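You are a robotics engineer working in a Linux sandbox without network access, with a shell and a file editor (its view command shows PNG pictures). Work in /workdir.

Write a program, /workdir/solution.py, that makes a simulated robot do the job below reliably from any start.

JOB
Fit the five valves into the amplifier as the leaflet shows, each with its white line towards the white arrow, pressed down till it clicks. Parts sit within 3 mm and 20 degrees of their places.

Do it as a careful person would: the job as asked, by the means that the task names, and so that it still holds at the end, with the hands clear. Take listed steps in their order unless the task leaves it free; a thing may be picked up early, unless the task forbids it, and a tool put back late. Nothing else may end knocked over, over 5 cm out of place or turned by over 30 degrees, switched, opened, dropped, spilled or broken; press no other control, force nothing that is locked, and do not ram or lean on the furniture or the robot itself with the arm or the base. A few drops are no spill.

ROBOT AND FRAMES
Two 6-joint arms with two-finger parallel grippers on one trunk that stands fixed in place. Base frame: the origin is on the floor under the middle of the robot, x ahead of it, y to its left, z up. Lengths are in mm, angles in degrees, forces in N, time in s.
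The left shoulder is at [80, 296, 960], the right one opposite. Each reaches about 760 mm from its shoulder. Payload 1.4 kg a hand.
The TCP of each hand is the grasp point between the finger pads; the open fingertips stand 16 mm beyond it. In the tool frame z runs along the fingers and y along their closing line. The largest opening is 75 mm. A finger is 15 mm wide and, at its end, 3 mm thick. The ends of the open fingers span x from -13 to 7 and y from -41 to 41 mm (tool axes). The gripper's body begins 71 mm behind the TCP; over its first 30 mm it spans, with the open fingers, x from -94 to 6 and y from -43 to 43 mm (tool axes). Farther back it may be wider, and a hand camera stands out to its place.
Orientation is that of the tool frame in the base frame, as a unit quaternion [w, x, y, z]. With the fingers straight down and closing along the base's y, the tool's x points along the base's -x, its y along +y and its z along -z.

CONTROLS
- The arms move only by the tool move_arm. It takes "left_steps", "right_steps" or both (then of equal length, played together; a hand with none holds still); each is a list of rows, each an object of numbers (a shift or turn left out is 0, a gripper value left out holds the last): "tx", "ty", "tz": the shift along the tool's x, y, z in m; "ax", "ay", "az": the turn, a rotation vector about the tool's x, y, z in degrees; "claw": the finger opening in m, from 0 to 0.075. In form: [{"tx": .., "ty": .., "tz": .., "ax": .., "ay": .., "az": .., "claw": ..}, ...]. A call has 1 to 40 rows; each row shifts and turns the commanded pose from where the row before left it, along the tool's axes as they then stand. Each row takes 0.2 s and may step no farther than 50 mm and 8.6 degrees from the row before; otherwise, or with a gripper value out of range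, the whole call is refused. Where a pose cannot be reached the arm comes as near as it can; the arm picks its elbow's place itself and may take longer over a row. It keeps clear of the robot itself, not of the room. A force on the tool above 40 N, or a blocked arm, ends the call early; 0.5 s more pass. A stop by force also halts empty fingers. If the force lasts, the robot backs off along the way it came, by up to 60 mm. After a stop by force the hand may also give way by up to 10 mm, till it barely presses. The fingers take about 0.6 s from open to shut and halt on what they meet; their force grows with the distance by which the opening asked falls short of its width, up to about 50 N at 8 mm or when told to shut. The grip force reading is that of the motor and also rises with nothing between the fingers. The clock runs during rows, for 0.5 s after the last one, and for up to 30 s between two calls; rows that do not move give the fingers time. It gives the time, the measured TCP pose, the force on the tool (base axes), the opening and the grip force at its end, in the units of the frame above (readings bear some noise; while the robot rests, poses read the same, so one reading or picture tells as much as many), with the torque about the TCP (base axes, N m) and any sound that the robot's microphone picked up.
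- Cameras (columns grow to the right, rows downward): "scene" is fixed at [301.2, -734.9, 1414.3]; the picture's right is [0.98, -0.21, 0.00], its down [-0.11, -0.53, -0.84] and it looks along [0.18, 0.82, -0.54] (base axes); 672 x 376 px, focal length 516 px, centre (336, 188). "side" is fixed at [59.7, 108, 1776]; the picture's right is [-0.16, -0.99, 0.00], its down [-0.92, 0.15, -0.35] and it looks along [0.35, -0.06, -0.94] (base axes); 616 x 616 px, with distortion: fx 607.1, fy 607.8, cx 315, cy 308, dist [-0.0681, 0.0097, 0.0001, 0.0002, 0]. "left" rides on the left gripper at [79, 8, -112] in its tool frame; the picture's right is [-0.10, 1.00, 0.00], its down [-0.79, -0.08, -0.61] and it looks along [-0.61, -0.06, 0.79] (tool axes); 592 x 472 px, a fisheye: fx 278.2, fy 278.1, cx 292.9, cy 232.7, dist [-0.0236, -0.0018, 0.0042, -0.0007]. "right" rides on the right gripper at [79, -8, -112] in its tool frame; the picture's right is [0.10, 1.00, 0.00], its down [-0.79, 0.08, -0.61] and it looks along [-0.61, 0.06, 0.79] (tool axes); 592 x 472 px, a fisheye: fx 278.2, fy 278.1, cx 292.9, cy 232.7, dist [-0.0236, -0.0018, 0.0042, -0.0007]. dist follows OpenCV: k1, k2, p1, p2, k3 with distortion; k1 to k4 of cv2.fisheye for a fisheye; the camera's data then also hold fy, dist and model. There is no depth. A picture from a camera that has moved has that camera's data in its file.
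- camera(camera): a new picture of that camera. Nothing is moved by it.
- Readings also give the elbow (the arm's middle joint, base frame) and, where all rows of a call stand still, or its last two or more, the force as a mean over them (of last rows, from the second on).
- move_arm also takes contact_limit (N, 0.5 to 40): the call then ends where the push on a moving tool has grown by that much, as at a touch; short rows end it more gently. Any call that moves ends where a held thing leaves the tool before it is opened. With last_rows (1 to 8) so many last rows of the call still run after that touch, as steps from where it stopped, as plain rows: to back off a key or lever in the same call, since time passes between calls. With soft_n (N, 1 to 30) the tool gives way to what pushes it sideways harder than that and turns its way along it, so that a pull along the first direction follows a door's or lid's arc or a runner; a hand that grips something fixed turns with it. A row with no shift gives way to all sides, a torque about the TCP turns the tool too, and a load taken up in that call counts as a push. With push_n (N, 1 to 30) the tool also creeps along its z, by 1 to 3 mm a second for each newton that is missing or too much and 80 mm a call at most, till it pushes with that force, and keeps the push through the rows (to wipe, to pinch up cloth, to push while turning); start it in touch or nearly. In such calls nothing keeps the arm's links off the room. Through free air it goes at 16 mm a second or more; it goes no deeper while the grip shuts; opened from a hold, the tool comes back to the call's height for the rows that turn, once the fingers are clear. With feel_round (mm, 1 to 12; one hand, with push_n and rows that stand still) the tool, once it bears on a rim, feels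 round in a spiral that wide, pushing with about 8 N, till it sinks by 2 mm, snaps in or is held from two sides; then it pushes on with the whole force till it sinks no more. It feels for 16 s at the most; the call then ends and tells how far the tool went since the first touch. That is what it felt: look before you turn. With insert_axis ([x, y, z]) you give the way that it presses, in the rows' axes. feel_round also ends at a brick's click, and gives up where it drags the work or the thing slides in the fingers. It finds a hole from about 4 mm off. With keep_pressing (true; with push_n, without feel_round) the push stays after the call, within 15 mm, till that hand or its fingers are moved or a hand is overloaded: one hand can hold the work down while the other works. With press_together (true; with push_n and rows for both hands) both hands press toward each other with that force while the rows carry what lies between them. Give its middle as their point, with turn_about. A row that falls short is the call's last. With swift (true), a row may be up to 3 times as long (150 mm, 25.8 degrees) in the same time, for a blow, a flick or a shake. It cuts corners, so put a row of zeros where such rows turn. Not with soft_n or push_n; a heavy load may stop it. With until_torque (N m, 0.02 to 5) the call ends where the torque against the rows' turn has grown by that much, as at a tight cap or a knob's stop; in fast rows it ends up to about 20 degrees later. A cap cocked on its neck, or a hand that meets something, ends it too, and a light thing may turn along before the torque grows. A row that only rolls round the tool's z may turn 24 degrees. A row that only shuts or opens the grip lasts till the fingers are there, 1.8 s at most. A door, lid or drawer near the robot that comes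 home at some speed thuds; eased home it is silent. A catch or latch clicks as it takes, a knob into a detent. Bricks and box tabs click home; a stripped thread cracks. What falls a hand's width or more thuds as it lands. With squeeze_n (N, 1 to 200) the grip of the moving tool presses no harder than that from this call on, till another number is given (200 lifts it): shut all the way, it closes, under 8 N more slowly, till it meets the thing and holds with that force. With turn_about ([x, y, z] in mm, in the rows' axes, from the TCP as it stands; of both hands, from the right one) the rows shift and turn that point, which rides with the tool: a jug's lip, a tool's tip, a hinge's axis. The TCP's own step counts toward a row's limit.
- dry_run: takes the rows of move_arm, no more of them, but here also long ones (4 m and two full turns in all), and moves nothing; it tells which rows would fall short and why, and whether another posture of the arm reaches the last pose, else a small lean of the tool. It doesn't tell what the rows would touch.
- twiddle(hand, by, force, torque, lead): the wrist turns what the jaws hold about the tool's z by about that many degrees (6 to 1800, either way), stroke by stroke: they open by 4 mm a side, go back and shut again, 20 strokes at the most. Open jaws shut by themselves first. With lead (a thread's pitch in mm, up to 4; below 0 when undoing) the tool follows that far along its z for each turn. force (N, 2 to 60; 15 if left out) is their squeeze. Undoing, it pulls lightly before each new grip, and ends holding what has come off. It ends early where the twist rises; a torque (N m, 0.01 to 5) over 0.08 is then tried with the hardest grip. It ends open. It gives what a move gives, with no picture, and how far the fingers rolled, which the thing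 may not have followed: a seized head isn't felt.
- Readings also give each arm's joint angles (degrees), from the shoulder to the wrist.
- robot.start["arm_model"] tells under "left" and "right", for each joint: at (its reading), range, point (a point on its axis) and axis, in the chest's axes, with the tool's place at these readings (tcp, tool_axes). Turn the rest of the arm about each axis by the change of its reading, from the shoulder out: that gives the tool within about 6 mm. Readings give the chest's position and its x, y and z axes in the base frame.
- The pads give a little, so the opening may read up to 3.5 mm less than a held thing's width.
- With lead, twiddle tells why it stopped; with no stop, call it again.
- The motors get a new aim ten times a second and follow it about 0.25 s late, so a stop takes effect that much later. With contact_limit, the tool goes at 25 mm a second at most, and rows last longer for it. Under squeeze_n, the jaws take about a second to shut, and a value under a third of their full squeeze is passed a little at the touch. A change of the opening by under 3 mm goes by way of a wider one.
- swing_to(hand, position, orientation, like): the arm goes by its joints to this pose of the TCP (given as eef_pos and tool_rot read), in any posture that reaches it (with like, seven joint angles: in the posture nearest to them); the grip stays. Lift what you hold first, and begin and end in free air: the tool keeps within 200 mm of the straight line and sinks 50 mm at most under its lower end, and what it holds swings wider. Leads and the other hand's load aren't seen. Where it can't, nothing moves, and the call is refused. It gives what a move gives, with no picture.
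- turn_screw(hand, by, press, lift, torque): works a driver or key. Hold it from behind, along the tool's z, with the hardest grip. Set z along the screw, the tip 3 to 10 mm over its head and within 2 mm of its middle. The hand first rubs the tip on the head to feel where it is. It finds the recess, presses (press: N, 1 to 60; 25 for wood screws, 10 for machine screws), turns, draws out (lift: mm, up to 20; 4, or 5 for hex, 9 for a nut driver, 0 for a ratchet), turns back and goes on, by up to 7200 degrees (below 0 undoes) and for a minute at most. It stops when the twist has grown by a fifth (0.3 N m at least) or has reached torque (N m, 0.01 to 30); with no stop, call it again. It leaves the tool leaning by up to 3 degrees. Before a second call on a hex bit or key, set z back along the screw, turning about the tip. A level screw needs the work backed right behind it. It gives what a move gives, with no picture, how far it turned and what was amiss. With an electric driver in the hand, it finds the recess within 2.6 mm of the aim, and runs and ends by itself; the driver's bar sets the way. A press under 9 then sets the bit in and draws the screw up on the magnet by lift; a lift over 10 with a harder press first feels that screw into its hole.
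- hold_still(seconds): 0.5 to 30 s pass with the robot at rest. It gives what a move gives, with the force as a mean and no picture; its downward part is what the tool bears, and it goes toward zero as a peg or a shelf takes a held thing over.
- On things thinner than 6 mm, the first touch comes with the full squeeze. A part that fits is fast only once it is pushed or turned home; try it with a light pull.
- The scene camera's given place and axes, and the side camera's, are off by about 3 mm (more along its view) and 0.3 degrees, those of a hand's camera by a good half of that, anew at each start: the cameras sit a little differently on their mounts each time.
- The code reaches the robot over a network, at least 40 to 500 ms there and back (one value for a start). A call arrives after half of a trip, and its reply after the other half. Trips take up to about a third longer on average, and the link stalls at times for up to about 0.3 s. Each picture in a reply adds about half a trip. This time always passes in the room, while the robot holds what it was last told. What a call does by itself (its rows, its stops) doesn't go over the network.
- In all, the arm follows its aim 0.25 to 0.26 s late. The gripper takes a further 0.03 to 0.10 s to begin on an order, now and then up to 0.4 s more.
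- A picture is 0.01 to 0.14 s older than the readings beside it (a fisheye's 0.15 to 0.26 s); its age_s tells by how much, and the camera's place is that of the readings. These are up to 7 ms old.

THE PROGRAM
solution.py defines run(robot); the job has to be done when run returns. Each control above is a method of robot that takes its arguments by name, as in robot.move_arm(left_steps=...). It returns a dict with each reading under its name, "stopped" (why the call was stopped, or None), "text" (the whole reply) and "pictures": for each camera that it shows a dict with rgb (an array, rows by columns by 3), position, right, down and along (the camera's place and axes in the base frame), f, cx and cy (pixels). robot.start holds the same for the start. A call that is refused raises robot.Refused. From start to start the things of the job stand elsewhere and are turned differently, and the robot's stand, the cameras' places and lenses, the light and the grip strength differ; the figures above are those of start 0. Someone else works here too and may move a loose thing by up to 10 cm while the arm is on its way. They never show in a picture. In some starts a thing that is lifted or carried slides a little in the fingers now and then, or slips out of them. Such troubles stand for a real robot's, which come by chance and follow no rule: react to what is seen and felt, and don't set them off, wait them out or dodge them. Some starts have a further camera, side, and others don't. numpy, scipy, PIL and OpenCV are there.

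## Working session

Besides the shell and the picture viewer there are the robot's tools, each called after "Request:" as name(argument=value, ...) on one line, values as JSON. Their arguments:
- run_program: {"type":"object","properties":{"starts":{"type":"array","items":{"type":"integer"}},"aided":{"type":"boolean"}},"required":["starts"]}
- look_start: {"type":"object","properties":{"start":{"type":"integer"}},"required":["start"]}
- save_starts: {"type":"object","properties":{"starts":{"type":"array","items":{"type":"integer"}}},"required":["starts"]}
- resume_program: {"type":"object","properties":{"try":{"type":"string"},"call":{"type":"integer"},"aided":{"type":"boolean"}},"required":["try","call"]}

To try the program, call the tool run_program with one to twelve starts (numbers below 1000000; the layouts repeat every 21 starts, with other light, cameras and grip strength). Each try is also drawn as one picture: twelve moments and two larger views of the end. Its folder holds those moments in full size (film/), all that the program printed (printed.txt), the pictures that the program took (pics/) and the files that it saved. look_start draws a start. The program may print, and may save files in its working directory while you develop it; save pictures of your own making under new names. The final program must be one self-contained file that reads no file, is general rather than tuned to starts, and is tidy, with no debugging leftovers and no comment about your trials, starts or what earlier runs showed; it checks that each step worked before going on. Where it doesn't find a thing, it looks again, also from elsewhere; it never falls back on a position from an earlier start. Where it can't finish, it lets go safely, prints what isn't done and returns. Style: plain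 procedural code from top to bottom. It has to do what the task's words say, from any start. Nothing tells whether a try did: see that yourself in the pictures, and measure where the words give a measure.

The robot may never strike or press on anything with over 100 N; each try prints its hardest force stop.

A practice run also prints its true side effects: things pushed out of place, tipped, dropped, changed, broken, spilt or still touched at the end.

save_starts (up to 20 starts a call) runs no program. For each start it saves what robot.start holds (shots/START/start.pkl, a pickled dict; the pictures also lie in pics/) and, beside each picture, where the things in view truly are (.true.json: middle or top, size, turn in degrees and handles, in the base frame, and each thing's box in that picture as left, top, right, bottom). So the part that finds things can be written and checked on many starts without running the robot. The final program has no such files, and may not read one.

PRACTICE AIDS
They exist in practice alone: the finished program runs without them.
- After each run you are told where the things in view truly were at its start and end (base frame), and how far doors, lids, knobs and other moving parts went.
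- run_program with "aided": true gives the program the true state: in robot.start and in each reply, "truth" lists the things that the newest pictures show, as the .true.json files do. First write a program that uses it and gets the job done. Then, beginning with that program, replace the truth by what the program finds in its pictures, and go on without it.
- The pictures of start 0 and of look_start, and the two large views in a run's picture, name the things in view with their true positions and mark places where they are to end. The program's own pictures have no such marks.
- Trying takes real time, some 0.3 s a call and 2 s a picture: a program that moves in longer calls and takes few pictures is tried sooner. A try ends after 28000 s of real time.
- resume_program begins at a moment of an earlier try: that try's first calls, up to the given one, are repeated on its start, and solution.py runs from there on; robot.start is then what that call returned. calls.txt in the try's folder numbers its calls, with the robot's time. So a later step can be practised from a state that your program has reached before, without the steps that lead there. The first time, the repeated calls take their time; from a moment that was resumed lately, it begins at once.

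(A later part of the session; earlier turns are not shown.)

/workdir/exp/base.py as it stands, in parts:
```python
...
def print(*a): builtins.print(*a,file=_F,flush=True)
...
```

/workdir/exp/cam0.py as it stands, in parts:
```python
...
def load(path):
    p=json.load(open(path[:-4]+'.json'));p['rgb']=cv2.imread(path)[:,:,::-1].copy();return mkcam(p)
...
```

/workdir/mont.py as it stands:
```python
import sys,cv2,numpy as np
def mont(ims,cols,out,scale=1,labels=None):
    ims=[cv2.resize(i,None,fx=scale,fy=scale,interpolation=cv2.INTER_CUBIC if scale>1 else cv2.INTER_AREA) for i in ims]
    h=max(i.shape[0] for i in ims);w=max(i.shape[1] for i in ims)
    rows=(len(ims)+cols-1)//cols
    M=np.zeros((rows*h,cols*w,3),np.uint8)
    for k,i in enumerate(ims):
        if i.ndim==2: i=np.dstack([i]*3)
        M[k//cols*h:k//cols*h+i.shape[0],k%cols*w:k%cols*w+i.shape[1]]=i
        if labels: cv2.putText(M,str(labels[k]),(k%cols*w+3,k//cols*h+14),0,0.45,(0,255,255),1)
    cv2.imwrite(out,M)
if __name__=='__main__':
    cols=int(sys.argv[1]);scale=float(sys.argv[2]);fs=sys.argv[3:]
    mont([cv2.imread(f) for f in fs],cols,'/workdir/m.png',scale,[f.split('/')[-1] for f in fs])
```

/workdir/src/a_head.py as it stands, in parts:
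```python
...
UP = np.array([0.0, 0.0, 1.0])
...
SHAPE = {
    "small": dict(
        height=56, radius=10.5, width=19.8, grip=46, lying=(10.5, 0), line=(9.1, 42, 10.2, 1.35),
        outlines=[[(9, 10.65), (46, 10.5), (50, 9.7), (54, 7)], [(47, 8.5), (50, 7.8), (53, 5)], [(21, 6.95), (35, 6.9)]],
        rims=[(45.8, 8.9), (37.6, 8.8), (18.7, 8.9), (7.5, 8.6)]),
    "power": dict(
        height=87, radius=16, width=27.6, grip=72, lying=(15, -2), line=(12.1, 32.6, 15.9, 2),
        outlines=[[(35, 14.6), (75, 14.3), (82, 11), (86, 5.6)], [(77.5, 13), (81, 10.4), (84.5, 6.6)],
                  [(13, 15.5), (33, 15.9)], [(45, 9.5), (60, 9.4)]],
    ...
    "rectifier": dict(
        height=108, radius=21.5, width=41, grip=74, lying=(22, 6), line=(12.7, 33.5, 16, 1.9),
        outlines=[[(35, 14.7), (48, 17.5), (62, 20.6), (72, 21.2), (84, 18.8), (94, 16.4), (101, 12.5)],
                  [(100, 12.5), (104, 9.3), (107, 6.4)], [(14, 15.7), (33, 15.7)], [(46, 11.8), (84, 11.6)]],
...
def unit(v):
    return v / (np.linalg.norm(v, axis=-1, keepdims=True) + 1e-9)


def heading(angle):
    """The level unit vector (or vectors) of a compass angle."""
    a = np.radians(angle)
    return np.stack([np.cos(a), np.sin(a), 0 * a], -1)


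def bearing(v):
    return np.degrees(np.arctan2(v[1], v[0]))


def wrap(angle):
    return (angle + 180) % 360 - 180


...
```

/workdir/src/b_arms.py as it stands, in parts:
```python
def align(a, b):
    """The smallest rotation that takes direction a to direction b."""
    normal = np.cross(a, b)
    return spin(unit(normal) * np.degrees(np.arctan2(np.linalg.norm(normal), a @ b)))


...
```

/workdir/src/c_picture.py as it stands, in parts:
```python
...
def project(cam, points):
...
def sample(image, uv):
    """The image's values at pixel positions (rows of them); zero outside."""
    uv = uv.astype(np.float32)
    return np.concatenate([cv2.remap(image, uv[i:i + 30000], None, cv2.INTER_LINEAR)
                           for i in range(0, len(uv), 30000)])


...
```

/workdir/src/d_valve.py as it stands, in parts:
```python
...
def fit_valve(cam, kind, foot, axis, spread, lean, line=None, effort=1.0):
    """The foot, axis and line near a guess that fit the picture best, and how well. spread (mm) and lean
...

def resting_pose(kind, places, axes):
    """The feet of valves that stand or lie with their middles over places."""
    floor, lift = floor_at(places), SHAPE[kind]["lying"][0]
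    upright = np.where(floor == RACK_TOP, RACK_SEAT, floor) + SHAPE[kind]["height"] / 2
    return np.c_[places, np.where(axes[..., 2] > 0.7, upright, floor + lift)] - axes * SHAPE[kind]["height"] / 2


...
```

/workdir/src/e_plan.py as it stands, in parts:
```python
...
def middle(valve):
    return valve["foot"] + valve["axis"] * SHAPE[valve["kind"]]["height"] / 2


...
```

View /workdir/m.png

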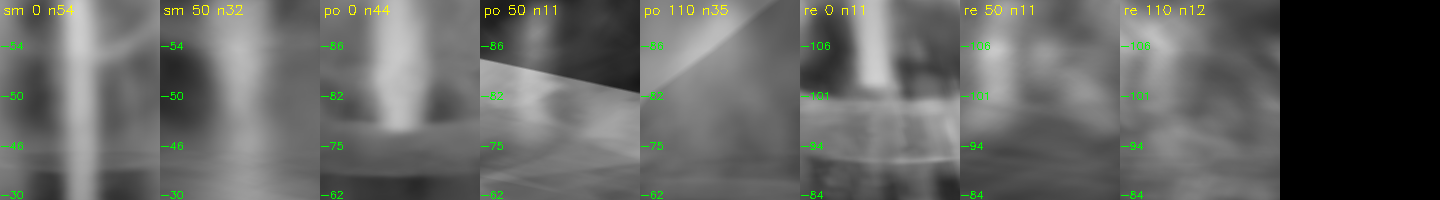

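```bash
cd /workdir; python3 - <<'E'
s=open('src/a_head.py').read()
s=s.replace("line=(9.1, 42, 10.2, 1.35),","line=(9.1, 42, 10.2, 1.35),\n        stripe=[(47, 10.3), (50, 9.7), (52.3, 8.5), (54, 7), (55.2, 4.8)],")
s=s.replace("line=(12.1, 32.6, 15.9, 2),","line=(12.1, 32.6, 15.9, 2),\n        stripe=[(78.5, 13), (82, 11), (84, 8.7), (86, 5.6), (86.7, 3)],")
s=s.replace("line=(12.7, 33.5, 16, 1.9),","line=(12.7, 33.5, 16, 1.9),\n        stripe=[(103, 11), (104.5, 9.5), (106, 7.5), (107.2, 5.2), (107.8, 3)],")
open('src/a_head.py','w').write(s)
s=open('src/d_valve.py').read()
s=s.replace('''

def resting_pose(''','''

def line_evidence(cam, kind, foot, axis):
    """Directions all round a valve, and how much the picture speaks for the white line running along each."""
    low, high, radius, half = SHAPE[kind]["line"]
    lines, evidence = heading(np.arange(0, 360, 2)) @ align(UP, axis).T, 0
    side = [(z, radius) for z in np.linspace(low + 2, high - 2, 8)]
    for path, weight in ((np.array(side), 1), (np.array(SHAPE[kind]["stripe"]), 0.5)):
        (z, r), (dz, dr) = path.T[..., None], unit(np.gradient(path, axis=0)).T[..., None]
        points, normals = foot + z * axis + r * lines[:, None], dz * lines[:, None] - dr * axis
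        aside = (half + 1.6) * np.cross(axis, lines)[:, None]
        left, centre, right = [sample(cam["light"], project(cam, points + s * aside)) for s in (-1, 0, 1)]
        shown = np.clip(((normals * unit(cam["p"] - points)).sum(2) - 0.25) / 0.3, 0, 1) * sample(cam["clear"], project(cam, points))
        contrast = np.clip(centre - 0.7 * np.maximum(left, right) - 0.3 * np.minimum(left, right), -0.1, 0.6)
        evidence = evidence + weight * (shown * (contrast - 0.08)).mean(1)
    return lines, np.mean([np.roll(evidence, i) for i in range(-2, 3)], 0)


def resting_pose(''',1)
open('src/d_valve.py','w').write(s)
E
cat > t34.py <<'E'
from lib import *
O=pickle.load(open('t33.pkl','rb'))
for k in SHAPE:
  for steep in (0,1):
    out=[]
    for v in O:
        el=np.degrees(np.arcsin(unit(v['cam']['p']-middle(v))[2]))
        if v['kind']!=k or v['score']<.33 or (el>55)!=steep: continue
        L,e=line_evidence(v['cam'],k,v['foot'],v['axis']);err=wrap(bearing(L[e.argmax()])-bearing(v['line']));rel=wrap(bearing(v['line'])-bearing(v['cam']['p']-v['foot']))
        out.append((abs(rel),err,e.max(),el))
    A=np.array(sorted(out));print(k,'steep' if steep else 'low',len(A))
    f=A[A[:,0]<55];print('  front',len(f),'|err|',np.percentile(np.abs(f[:,1]),[50,90,100]),'ev',np.percentile(f[:,2],[0,10,50]).round(2).tolist())
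    print('  other',' '.join(f'{a:.0f}:{b:.0f}/{c:.2f}' for a,b,c,_ in A[A[:,0]>=55]))
S=pickle.load(open('t27.pkl','rb'))
for k in SHAPE:
    A=[]
    for v in S:
        if v['kind']==k and v['held']:
            f,a,_,s=fit_valve(v['cam'],k,v['foot'],UP,np.eye(3),np.eye(3)*2,None,.35);L,e=line_evidence(v['cam'],k,f,a);A.append((abs(wrap(bearing(L[e.argmax()])-bearing(v['line']))),e.max()))
    A=np.array(A);print(k,'held',np.percentile(A[:,0],[50,90,100]),np.percentile(A[:,1],[0,10,50]).round(2).tolist())
E
python3 t34.py
```

```text
small low 64
  front 47 |err| [ 2.   7.3 45.7] ev [0.0, 0.11, 0.31]
  other 57:8/0.06 57:4/0.12 57:74/0.06 58:8/0.07 64:6/0.05 65:114/0.02 65:0/0.08 66:80/0.06 68:-2/0.07 69:-2/0.11 70:-0/0.11 79:-15/0.05 81:-12/0.06 86:5/0.00 88:-146/0.00 92:-11/0.05 94:-9/0.08
small steep 22
  front 13 |err| [ 3.9 10.4 16.3] ev [0.1, 0.15, 0.17]
  other 64:-1/0.13 68:2/0.15 69:-5/0.14 72:8/0.10 73:2/0.12 76:2/0.13 78:8/0.10 85:-9/0.04 86:-9/0.04
power low 72
  front 37 |err| [ 1.   2.9 75.7] ev [0.03, 0.33, 0.61]
  other 60:-36/0.03 61:134/-0.00 65:-128/0.02 89:-34/0.02 92:162/0.04 105:172/0.06 105:-23/0.01 108:-132/0.00 113:28/0.05 113:58/0.00 113:58/0.00 115:-44/0.00 118:133/0.08 120:-13/0.00 122:141/0.05 128:-54/0.00 134:-152/0.01 139:149/0.06 140:9/0.00 148:-72/0.00 154:93/0.03 154:-136/0.02 155:-138/0.03 155:-149/0.11 156:88/0.01 156:-130/0.03 159:-84/0.00 164:124/0.00 164:-70/0.02 164:164/0.11 165:-70/0.00 167:134/0.03 175:-104/0.00 175:-14/0.00 176:-106/0.00
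power steep 18
  front 7 |err| [  5.1  68.4 155. ] ev [0.08, 0.09, 0.22]
  other 64:-12/0.22 66:-18/0.07 94:-12/0.19 114:-29/0.09 121:15/0.15 140:-15/0.07 140:117/0.22 151:56/0.00 153:4/0.14 159:-10/0.18 170:3/0.13
rectifier low 31
  front 12 |err| [1.4 2.  2.1] ev [0.04, 0.36, 0.69]
  other 58:-51/0.09 60:133/0.00 61:-66/0.00 76:-75/0.00 84:93/0.03 95:-78/0.03 103:-32/0.02 104:116/0.09 114:109/0.03 121:134/0.10 123:-45/0.02 124:136/0.08 126:-75/0.00 127:-75/0.00 134:-65/0.01 135:-69/0.01 135:-65/0.01 145:-125/0.12 154:-139/0.02
rectifier steep 4Traceback (most recent call last):
  File "/workdir/t34.py", line 12, in <module>
    f=A[A[:,0]<55];print('  front',len(f),'|err|',np.percentile(np.abs(f[:,1]),[50,90,100]),'ev',np.percentile(f[:,2],[0,10,50]).round(2).tolist())
                                                  ~~~~~~~~~~~~~^^^^^^^^^^^^^^^^^^^^^^^^^^^^
    return _quantile_unchecked(
        a, q, axis, out, overwrite_input, method, keepdims, weights)
    return _ureduce(a,
                    func=_quantile_ureduce_func,
    ...<5 lines>...
                    overwrite_input=overwrite_input,
                    method=method)
    r = func(a, **kwargs)
    result = _quantile(arr,
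                       quantiles=q,
    ...<2 lines>...
                       out=out,
                       weights=wgt)
    slices_having_nans = np.isnan(arr[-1, ...])
                                  ~~~^^^^^^^^^
IndexError: index -1 is out of bounds for axis 0 with size 0
```

```bash
cd /workdir; sed -i 's/    f=A\[A\[:,0\]<55\];print/    f=A[A[:,0]<55];len(f) and print/; s/^for k in SHAPE:\n  for steep/XX/' t34.py; python3 t34.py | tail -5
```

```text
rectifier steep 4
  other 85:-42/0.11 87:-24/0.21 94:-42/0.09 153:-6/0.18
small held [  1.7  10.  179.7] [0.0, 0.03, 0.36]
power held [1.  2.1 3.6] [0.42, 0.45, 0.54]
rectifier held [0.4 1.7 2.9] [0.45, 0.46, 0.48]
```

```bash
cd /workdir; ls exp; sed -n 1,60p exp/e10.py; grep -n "press\|HEARD\|STOP\|let_go" runs/017_start70/log.txt | awk 'NR>14 && NR<32' | cut -c1-150
```

```text
aid.py
base.py
cam0.py
dbg.py
e1.py
e10.py
e11.py
e12.py
e2.py
e3.py
e4.py
e5.py
e6.py
e7.py
e8.py
e9.py
kin0.py


def insert(arm, index):
    seat, line = socket_top(JOB["amp"], index), heading(JOB["amp"]["yaw"] + 180)
    travel(arm, *carry_pose(arm, seat + 24 * UP, UP, line)); see_load(arm)
    glide(arm, *carry_pose(arm, seat + 12 * UP, UP, line)); see_load(arm)
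    rnd = np.random.default_rng(int(JOB['readings']['time_s'] * 10)); k = arm['load']['kind']; H = SHAPE[k]['height']
    def T():
        look(arm); f, a, _ = held_pose(arm); t = true_valve(k, f + a * H / 2)
        return 'c %s tilt %d yaw %d z %d |' % ((to_world(t['centre']) - seat)[:2], t['tilt'], t['yaw'], t['foot_top_z'][0]), t
    for n in range(12):
        off = heading(rnd.uniform(0, 360)) * rnd.uniform(.5, 3.5); yaw = 0 if n < 9 else rnd.choice([-14, 14, -25, 25])
        if n >= 9: off *= 0
        ln = heading(bearing(line) + yaw)
        glide(arm, *carry_pose(arm, seat + off + 12 * UP, UP, ln)); see_load(arm)
        glide(arm, *carry_pose(arm, seat + off + (1.5, 0, 7), UP, ln), tries=2)
        q = read_joints(arm); e = np.eye(6)[1]; command(arm, [q + arm['trim']])
        q = read_joints(arm); f0 = held_pose(arm)[0]
        p1, R1 = true_pose(arm, q + e); rate = (p1 + R1 @ arm['grasp'][0] - f0)[2]
        dq = (f0[2] - seat[2] + 2.5) / -rate
        command(arm, [q + arm['trim'] + e * (PLAY[1] + dq * s) for s in (0, .33, .66, 1)])
        a, t = T(); foot = held_pose(arm)[0] - seat; ax = np.degrees(held_pose(arm)[1][:2]); p, R = true_pose(arm); out = []
        for force in (2, 4, 6): press(arm, p, R, force)
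        b, t = T()
        say('TRY', k, 'dyaw', yaw, 'foot', foot, ax, 'touch', a, 'pressed', b, 'IN' if t['foot_top_z'][0] < seat[2] - 2.5 else '')
        if JOB['clicked']: break
        command(arm, [read_joints(arm) + arm['trim']])
        for i in range(4):
            p = true_pose(arm)[0]; glide(arm, p + (seat[2] + 12 - held_pose(arm)[0][2]) * UP, R, pace=3)
            if held_pose(arm)[0][2] > seat[2] + 6: break
            command(arm, [leaning(arm, read_joints(arm), (4 + 2 * i) * UP)]); command(arm, [read_joints(arm)])
    # seat it properly and photograph it
    for n in range(6):
        if JOB['clicked']: break
        glide(arm, *carry_pose(arm, seat + 12 * UP, UP, line)); see_load(arm); glide(arm, *carry_pose(arm, seat + 5 * UP, UP, line), tries=3)
        p, R = true_pose(arm); p = p + (seat - held_pose(arm)[0]) * (1, 1, 0); glide(arm, p - 7 * UP, R, pace=2)
        for force in (3, 6): press(arm, p, R, force)
        if T()[1]['foot_top_z'][0] < seat[2] - 2:
            for force in (9, 12, 14, 16, 18, 20):
                if JOB['clicked'] or not press(arm, p, R, force): break
        command(arm, [read_joints(arm) + arm['trim']])
    if JOB['clicked']:
        arm["load"].update(foot=np.r_[seat[:2], CHASSIS], axis=UP, line=line, seated=True); JOB['amp']['filled'] = index + 1
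        set_opening(arm, 60 if k == 'small' else reading(arm, 'gripper_width') + 14); arm['load'] = None; p, R = true_pose(arm); look(arm)
        for back in (8, 16, 30):
            glide(arm, p - back * unit(R[:, 2] * (1, 1, 0)) + back / 3 * UP, R); look(arm)
        rise(arm, 50); look(arm); JOB['clicked'] = False
        return True
    return False
71: 245.2    press 6 [-0.5 -0.  -4.7] [ 0.1  0.3 -0. ] [0.4, -0.6, 5.9]
73: 245.2    TRY small dyaw 0 foot [-0.8  0.8 -0.6] [1.  0.5] touch c [-0.3 -0. ] tilt 1 yaw -90 z 821 | pressed c [-0.3 -0. ] tilt 1 yaw -90 z 817 | 
77: 262.4    press 2 [-0.1  0.1  0.1] [-0.  0. -0.] [-0.8, -2.0, 0.1]
78: 264.3    press 4 [-2.5 -0.  -3.1] [0.  0.5 0.1] [3.1, 1.4, 2.2]
79: 266.2    press 6 [-2.8  0.1 -5.5] [0.  0.6 0. ] [2.0, 1.5, 4.4]
81: 266.2    TRY small dyaw 0 foot [2.8 0.9 3.9] [ 0.3 -0.1] touch c [1.7 0. ] tilt 0 yaw -90 z 824 | pressed c [-0.3 -0. ] tilt 0 yaw -90 z 819 | 
85: 283.1    press 2 [-0.6  0.2  0.2] [ 0.   0.1 -0. ] [-1.7, -1.8, -0.3]
86: 285.0    press 4 [-3.8  0.3 -4.4] [-0.   0.9  0.1] [-2.1, -3.6, 1.3]
87: 286.9    press 6 [-3.8 -0.1 -5.2] [-0.1  0.8  0.2] [4.2, 5.8, 7.5]
89: 286.9    TRY small dyaw 0 foot [-2.8 -1.5  3.8] [0.5 0.7] touch c [-2.3 -2. ] tilt 1 yaw -90 z 824 | pressed c [-6.3 -3. ] tilt 1 yaw -90 z 820 | 
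93: 303.8    press 2 [-1.2  0.2 -0.2] [-0.1  0.1  0. ] [-2.9, -4.2, -0.2]
94: 305.7    press 4 [-3.   2.2 -2.1] [0.6 0.9 0.4] [0.8, -0.6, 0.9]
95: 307.6    press 6 [-7.6  0.  -9.7] [0.2 2.  0.4] [0.3, -0.6, 3.4]
97: 307.6    TRY small dyaw 0 foot [-2.  -1.5  7.9] [0.  0.1] touch c [-2.3 -3. ] tilt 1 yaw -90 z 829 | pressed c [-9.3 -3. ] tilt 2 yaw -89 z 820 | 
101: 325.3    press 2 [-0.3  0.3 -0. ] [-0.   0.   0.1] [-2.7, -2.3, 0.8]
102: 327.2    press 4 [-0.7  0.9 -1.1] [0.  0.2 0.1] [2.1, 2.3, 4.0]
103: 329.1    press 6 [-0.6  0.4 -2.9] [ 0.1  0.2 -0. ] [3.3, 3.6, 7.4]
```

```bash
cd /workdir; grep " T \|HEARD\|STOP" runs/017_start76/log.txt | cut -c1-130 | sed -n 1,50p
```

```text
 127.7    load foot-seat [-179.2  122.4   -2.9] axis [ 0.2 -0.4] 0.3 grasp [30.8  0.5 35.7] [-36.8  -0.2 -43.9] err [-10.6  -3.9  
 135.7    load foot-seat [ 3.  -3.2 16.9] axis [ 0.2 -0.5] 0.21 grasp [28.4 -0.1 37. ] [-36.8  -0.2 -43.9] err [-0.6 -0.4 -1.1] T 
 137.9    load foot-seat [-1.   0.5  4.8] axis [ 0.2 -0.4] 0.26 grasp [28.9 -0.  37.6] [-36.8  -0.2 -43.9] err [-0.6  0.3 -1.2] T 
 139.8    load foot-seat [-2.1  1.4  8.4] axis [ 0.3 -0.3] 0.27 grasp [29.   0.2 37.8] [-36.8  -0.2 -43.9] err [-0.7  0.3 -1.6] T 
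 157.4    load foot-seat [ 0.4 -3.3 19.8] axis [-0.4  0.6] 0.25 grasp [29.3 -0.1 36.7] [-36.8  -0.2 -43.9] err [-0.5 -0.1 -1.2] T 
 175.2    load foot-seat [ 1.  -1.   2.9] axis [ 0.4 -0.2] 0.22 grasp [28.7 -0.1 37.4] [-36.8  -0.2 -43.9] err [-0.5 -0.  -1.1] T 
 192.6    load foot-seat [-0.2  0.   4.8] axis [ 0.5 -0.2] 0.24 grasp [28.4  0.1 37.8] [-36.8  -0.2 -43.9] err [-0.6 -0.1 -1.2] T 
 210.0    load foot-seat [-1.8  1.6  4. ] axis [ 0.8 -0.7] 0.22 grasp [28.7  0.1 36.9] [-36.8  -0.2 -43.9] err [-0.1  0.2 -1. ] T 
 227.4    load foot-seat [ 4.7 -4.9 23.6] axis [-1.  1.] 0.25 grasp [29.3 -0.  37. ] [-36.8  -0.2 -43.9] err [-0.4 -0.4 -1.4] T -9
 245.6    load foot-seat [-1.9  2.2  3.9] axis [ 0.5 -0.7] 0.25 grasp [28.5 -0.  37.4] [-36.8  -0.1 -43.9] err [-0.4 -0.2 -1.1] T 
 263.3    load foot-seat [ 1.1 -3.  18.8] axis [-0.2  0.1] 0.22 grasp [28.9  0.1 37.2] [-36.8  -0.1 -43.9] err [-0.7  0.1 -1.2] T 
 281.1    load foot-seat [ 0.6 -3.   5.5] axis [ 0.4 -0.2] 0.26 grasp [29.3 -0.3 37.4] [-36.8  -0.1 -43.9] err [-0.9 -0.  -1.5] T 
 300.0    load foot-seat [-17.4  15.3   4. ] axis [ 1.3 -0.3] 0.25 grasp [28.8  0.3 37.9] [-36.8  -0.1 -43.9] err [-0.4  0.1 -1. ]
 322.6    load foot-seat [-5.5 -2.   3.6] axis [ 0.9 -0.9] 0.26 grasp [29.1  0.4 38.2] [-36.8  -0.1 -43.9] err [-0.7  0.6 -1.4] T 
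 341.2    load foot-seat [ 2.5 -0.3 19.5] axis [-0.7  0.6] 0.2 grasp [29.   0.2 37.3] [-36.8  -0.1 -43.9] err [-0.5  0.  -1.5] T -
 360.5    load foot-seat [ 1.4  0.3 15.8] axis [-0.3  0.4] 0.24 grasp [29.2  0.5 37.3] [-36.8  -0.1 -43.9] err [-0.5 -0.6 -1.2] T 
 374.7    HEARD snap
 430.1    load foot-seat [-156.3  280.7   -2.8] axis [-0.6  0. ] 0.2 grasp [34.3  0.3 28.5] [-43.7  -0.2 -37.1] err [-1.1 -0.2  2.
 440.1    load foot-seat [-0.1 -2.7 27. ] axis [0.3 0.2] 0.23 grasp [34.2  1.  28.2] [-43.7  -0.2 -37.1] err [ 0.4  0.5 -1. ] T -9
 442.5    load foot-seat [-0.6 -1.1 15.4] axis [0.1 0.4] 0.18 grasp [34.3  0.1 27.2] [-43.7  -0.2 -37.1] err [-0.3  0.1 -0.6] T -9
 444.5    load foot-seat [-1.1 -0.2 10. ] axis [0.2 0.3] 0.2 grasp [33.7  0.9 28.3] [-43.7  -0.2 -37.1] err [ 0.2  0.9 -1. ] T -90
 462.1    load foot-seat [-5.2  2.1 -1.1] axis [ 0.9 -1. ] 0.22 grasp [35.   0.5 28. ] [-43.7  -0.2 -37.1] err [-0.4 -0.4 -1.1] T 
 480.3    load foot-seat [-2.9 -0.4  9.7] axis [ 0.3 -0.3] 0.21 grasp [33.8  0.6 27.6] [-43.7  -0.2 -37.1] err [-0.5  0.5 -0.3] T 
 497.9    load foot-seat [-5.2  0.5  4.2] axis [ 0.4 -0.4] 0.24 grasp [35.5  0.  27.6] [-43.7  -0.2 -37.1] err [-0.7  0.3 -1.8] T 
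 515.7    load foot-seat [ 1.6 -1.4 22.4] axis [-0.4  0.7] 0.18 grasp [34.1  0.5 27.9] [-43.7  -0.2 -37.1] err [-0.3 -0.  -0.6] T 
 544.5    load foot-seat [ 1.4 -2.1 19.4] axis [-0.1  0.4] 0.19 grasp [34.4 -0.  27.1] [-43.7  -0.2 -37.1] err [-0.3  0.1 -0.6] T 
 567.3    load foot-seat [-3.2  3.8  2.3] axis [ 0.5 -0.6] 0.25 grasp [34.9  0.1 28.3] [-43.7  -0.2 -37.1] err [-0.6  0.5 -1.7] T 
 584.8    load foot-seat [ 1.  -0.4 22.4] axis [-0.5  0.6] 0.19 grasp [34.8  0.  27.9] [-43.7  -0.2 -37.1] err [ 0.1 -0.1 -0.6] T 
 602.8    load foot-seat [-1.7  0.5  5.4] axis [ 0.4 -0.4] 0.25 grasp [34.6  0.4 28.1] [-43.7  -0.2 -37.1] err [-0.2  0.3 -1.6] T 
 621.9    load foot-seat [-7.1  6.3 19.8] axis [-0.4  1.2] 0.22 grasp [33.6 -0.1 25.8] [-43.7  -0.2 -37.1] err [ 0.  -1.2 -1.2] T 
 641.3    load foot-seat [-40.6  35.8  -3.3] axis [ 1.4 -0.7] 0.21 grasp [35.9 -0.5 28.4] [-43.7  -0.2 -37.1] err [-0.6 -0.5 -1.3]
 663.1    load foot-seat [-9.8  2.  23.1] axis [-1.1  1.3] 0.24 grasp [34.1 -0.4 27.3] [-43.7  -0.2 -37.1] err [-0.1 -0.4  0. ] T 
 692.6    load foot-seat [-2.3 -0.8  2.1] axis [ 0.7 -0.5] 0.26 grasp [35.   0.5 28.3] [-43.7  -0.2 -37.1] err [-0.6 -0.  -1.9] T 
 706.5    load foot-seat [-2.2  0.2  5.2] axis [ 0.9 -0.4] 0.27 grasp [34.9  0.1 28. ] [-43.7  -0.2 -37.1] err [-0.4  0.  -1.8] T 
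 720.4    load foot-seat [ 0.4 -1.1 11.8] axis [0.2 0.2] 0.19 grasp [33.7  0.8 27.7] [-43.7  -0.2 -37.1] err [-0.1  0.  -0.2] T -9
 732.8    HEARD snap
 778.8    load foot-seat [ 32.2 386.6 -38. ] axis [2.3 1.2] 0.45 grasp [45.9 -0.7 55.5] [-35.9   0.7 -44.6] err [-3.3  2.5  2.7] T
 787.1    load foot-seat [-179.     1.6  -46.8] axis [ 1.6 -0.6] 0.5 grasp [45.8 -0.9 54.3] [-35.7   1.3 -44.8] err [2.5 0.4 6.8] 
 790.5    load foot-seat [-175.6    2.2  -55.6] axis [ 0.2 -0. ] 0.48 grasp [46.2 -0.5 53.9] [-35.8   0.9 -44.8] err [ 2.8 -0.6  8
 845.8    load foot-seat [-190.     0.9  -18.7] axis [0.4 0.5] 0.44 grasp [37.1 -0.4 61.9] [-28.7  -0.5 -49.6] err [-11.5  -4.5  1
 854.4    load foot-seat [ 2.9  3.4 27.2] axis [ 0.3 -2.1] 0.45 grasp [37.   0.4 64.6] [-29.9  -1.1 -48.9] err [ 0.4 -0.1  0.9] T 
 856.9    load foot-seat [-1.6  0.6  4.6] axis [ 0.8 -0.3] 0.42 grasp [36.7  0.7 64.9] [-29.9  -1.1 -48.8] err [0.3 0.4 0.3] T -90
 859.1    load foot-seat [-2.2  2.   7.6] axis [ 0.3 -0.3] 0.42 grasp [37.7  1.1 64.4] [-30.   -1.7 -48.8] err [ 0.3 -0.2  0.3] T 
 876.7    load foot-seat [-0.1 -1.3  6.7] axis [0.4 0.4] 0.44 grasp [36.8  0.3 65.1] [-29.8  -1.5 -48.9] err [ 0.5 -0.   0.4] T -9
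 894.4    load foot-seat [ 1.4 -2.9  9.6] axis [0.4 0.6] 0.44 grasp [36.4  0.3 64.5] [-29.8  -1.1 -48.9] err [ 0.1 -0.4  0.3] T -9
 912.0    load foot-seat [-2.   0.2  7.9] axis [-0.8  0.4] 0.45 grasp [35.8  0.3 65.5] [-29.   -1.4 -49.4] err [ 0.7 -0.5  0.6] T 
 929.5    load foot-seat [ 0.1  2.  12. ] axis [ 0.5 -0.1] 0.45 grasp [36.4  0.6 65.5] [-29.2  -1.5 -49.3] err [ 0.7 -0.1  0.7] T 
 945.5    load foot-seat [-3.5 -2.9  6.8] axis [0.8 0.4] 0.46 grasp [36.2  0.1 65.1] [-29.5  -1.  -49.1] err [0.4 0.4 0.5] T -90.0
 963.0    load foot-seat [-4.5 -2.8  7.3] axis [0.9 0.6] 0.47 grasp [36.6  0.3 64.9] [-29.5  -0.9 -49.1] err [ 0.5 -0.3  1. ] T -9
 980.6    load foot-seat [-0.8 -1.3  9.7] axis [0.1 0.4] 0.45 grasp [35.8  0.2 65.7] [-29.2  -0.9 -49.3] err [ 0.5 -0.   0.4] T -9
```

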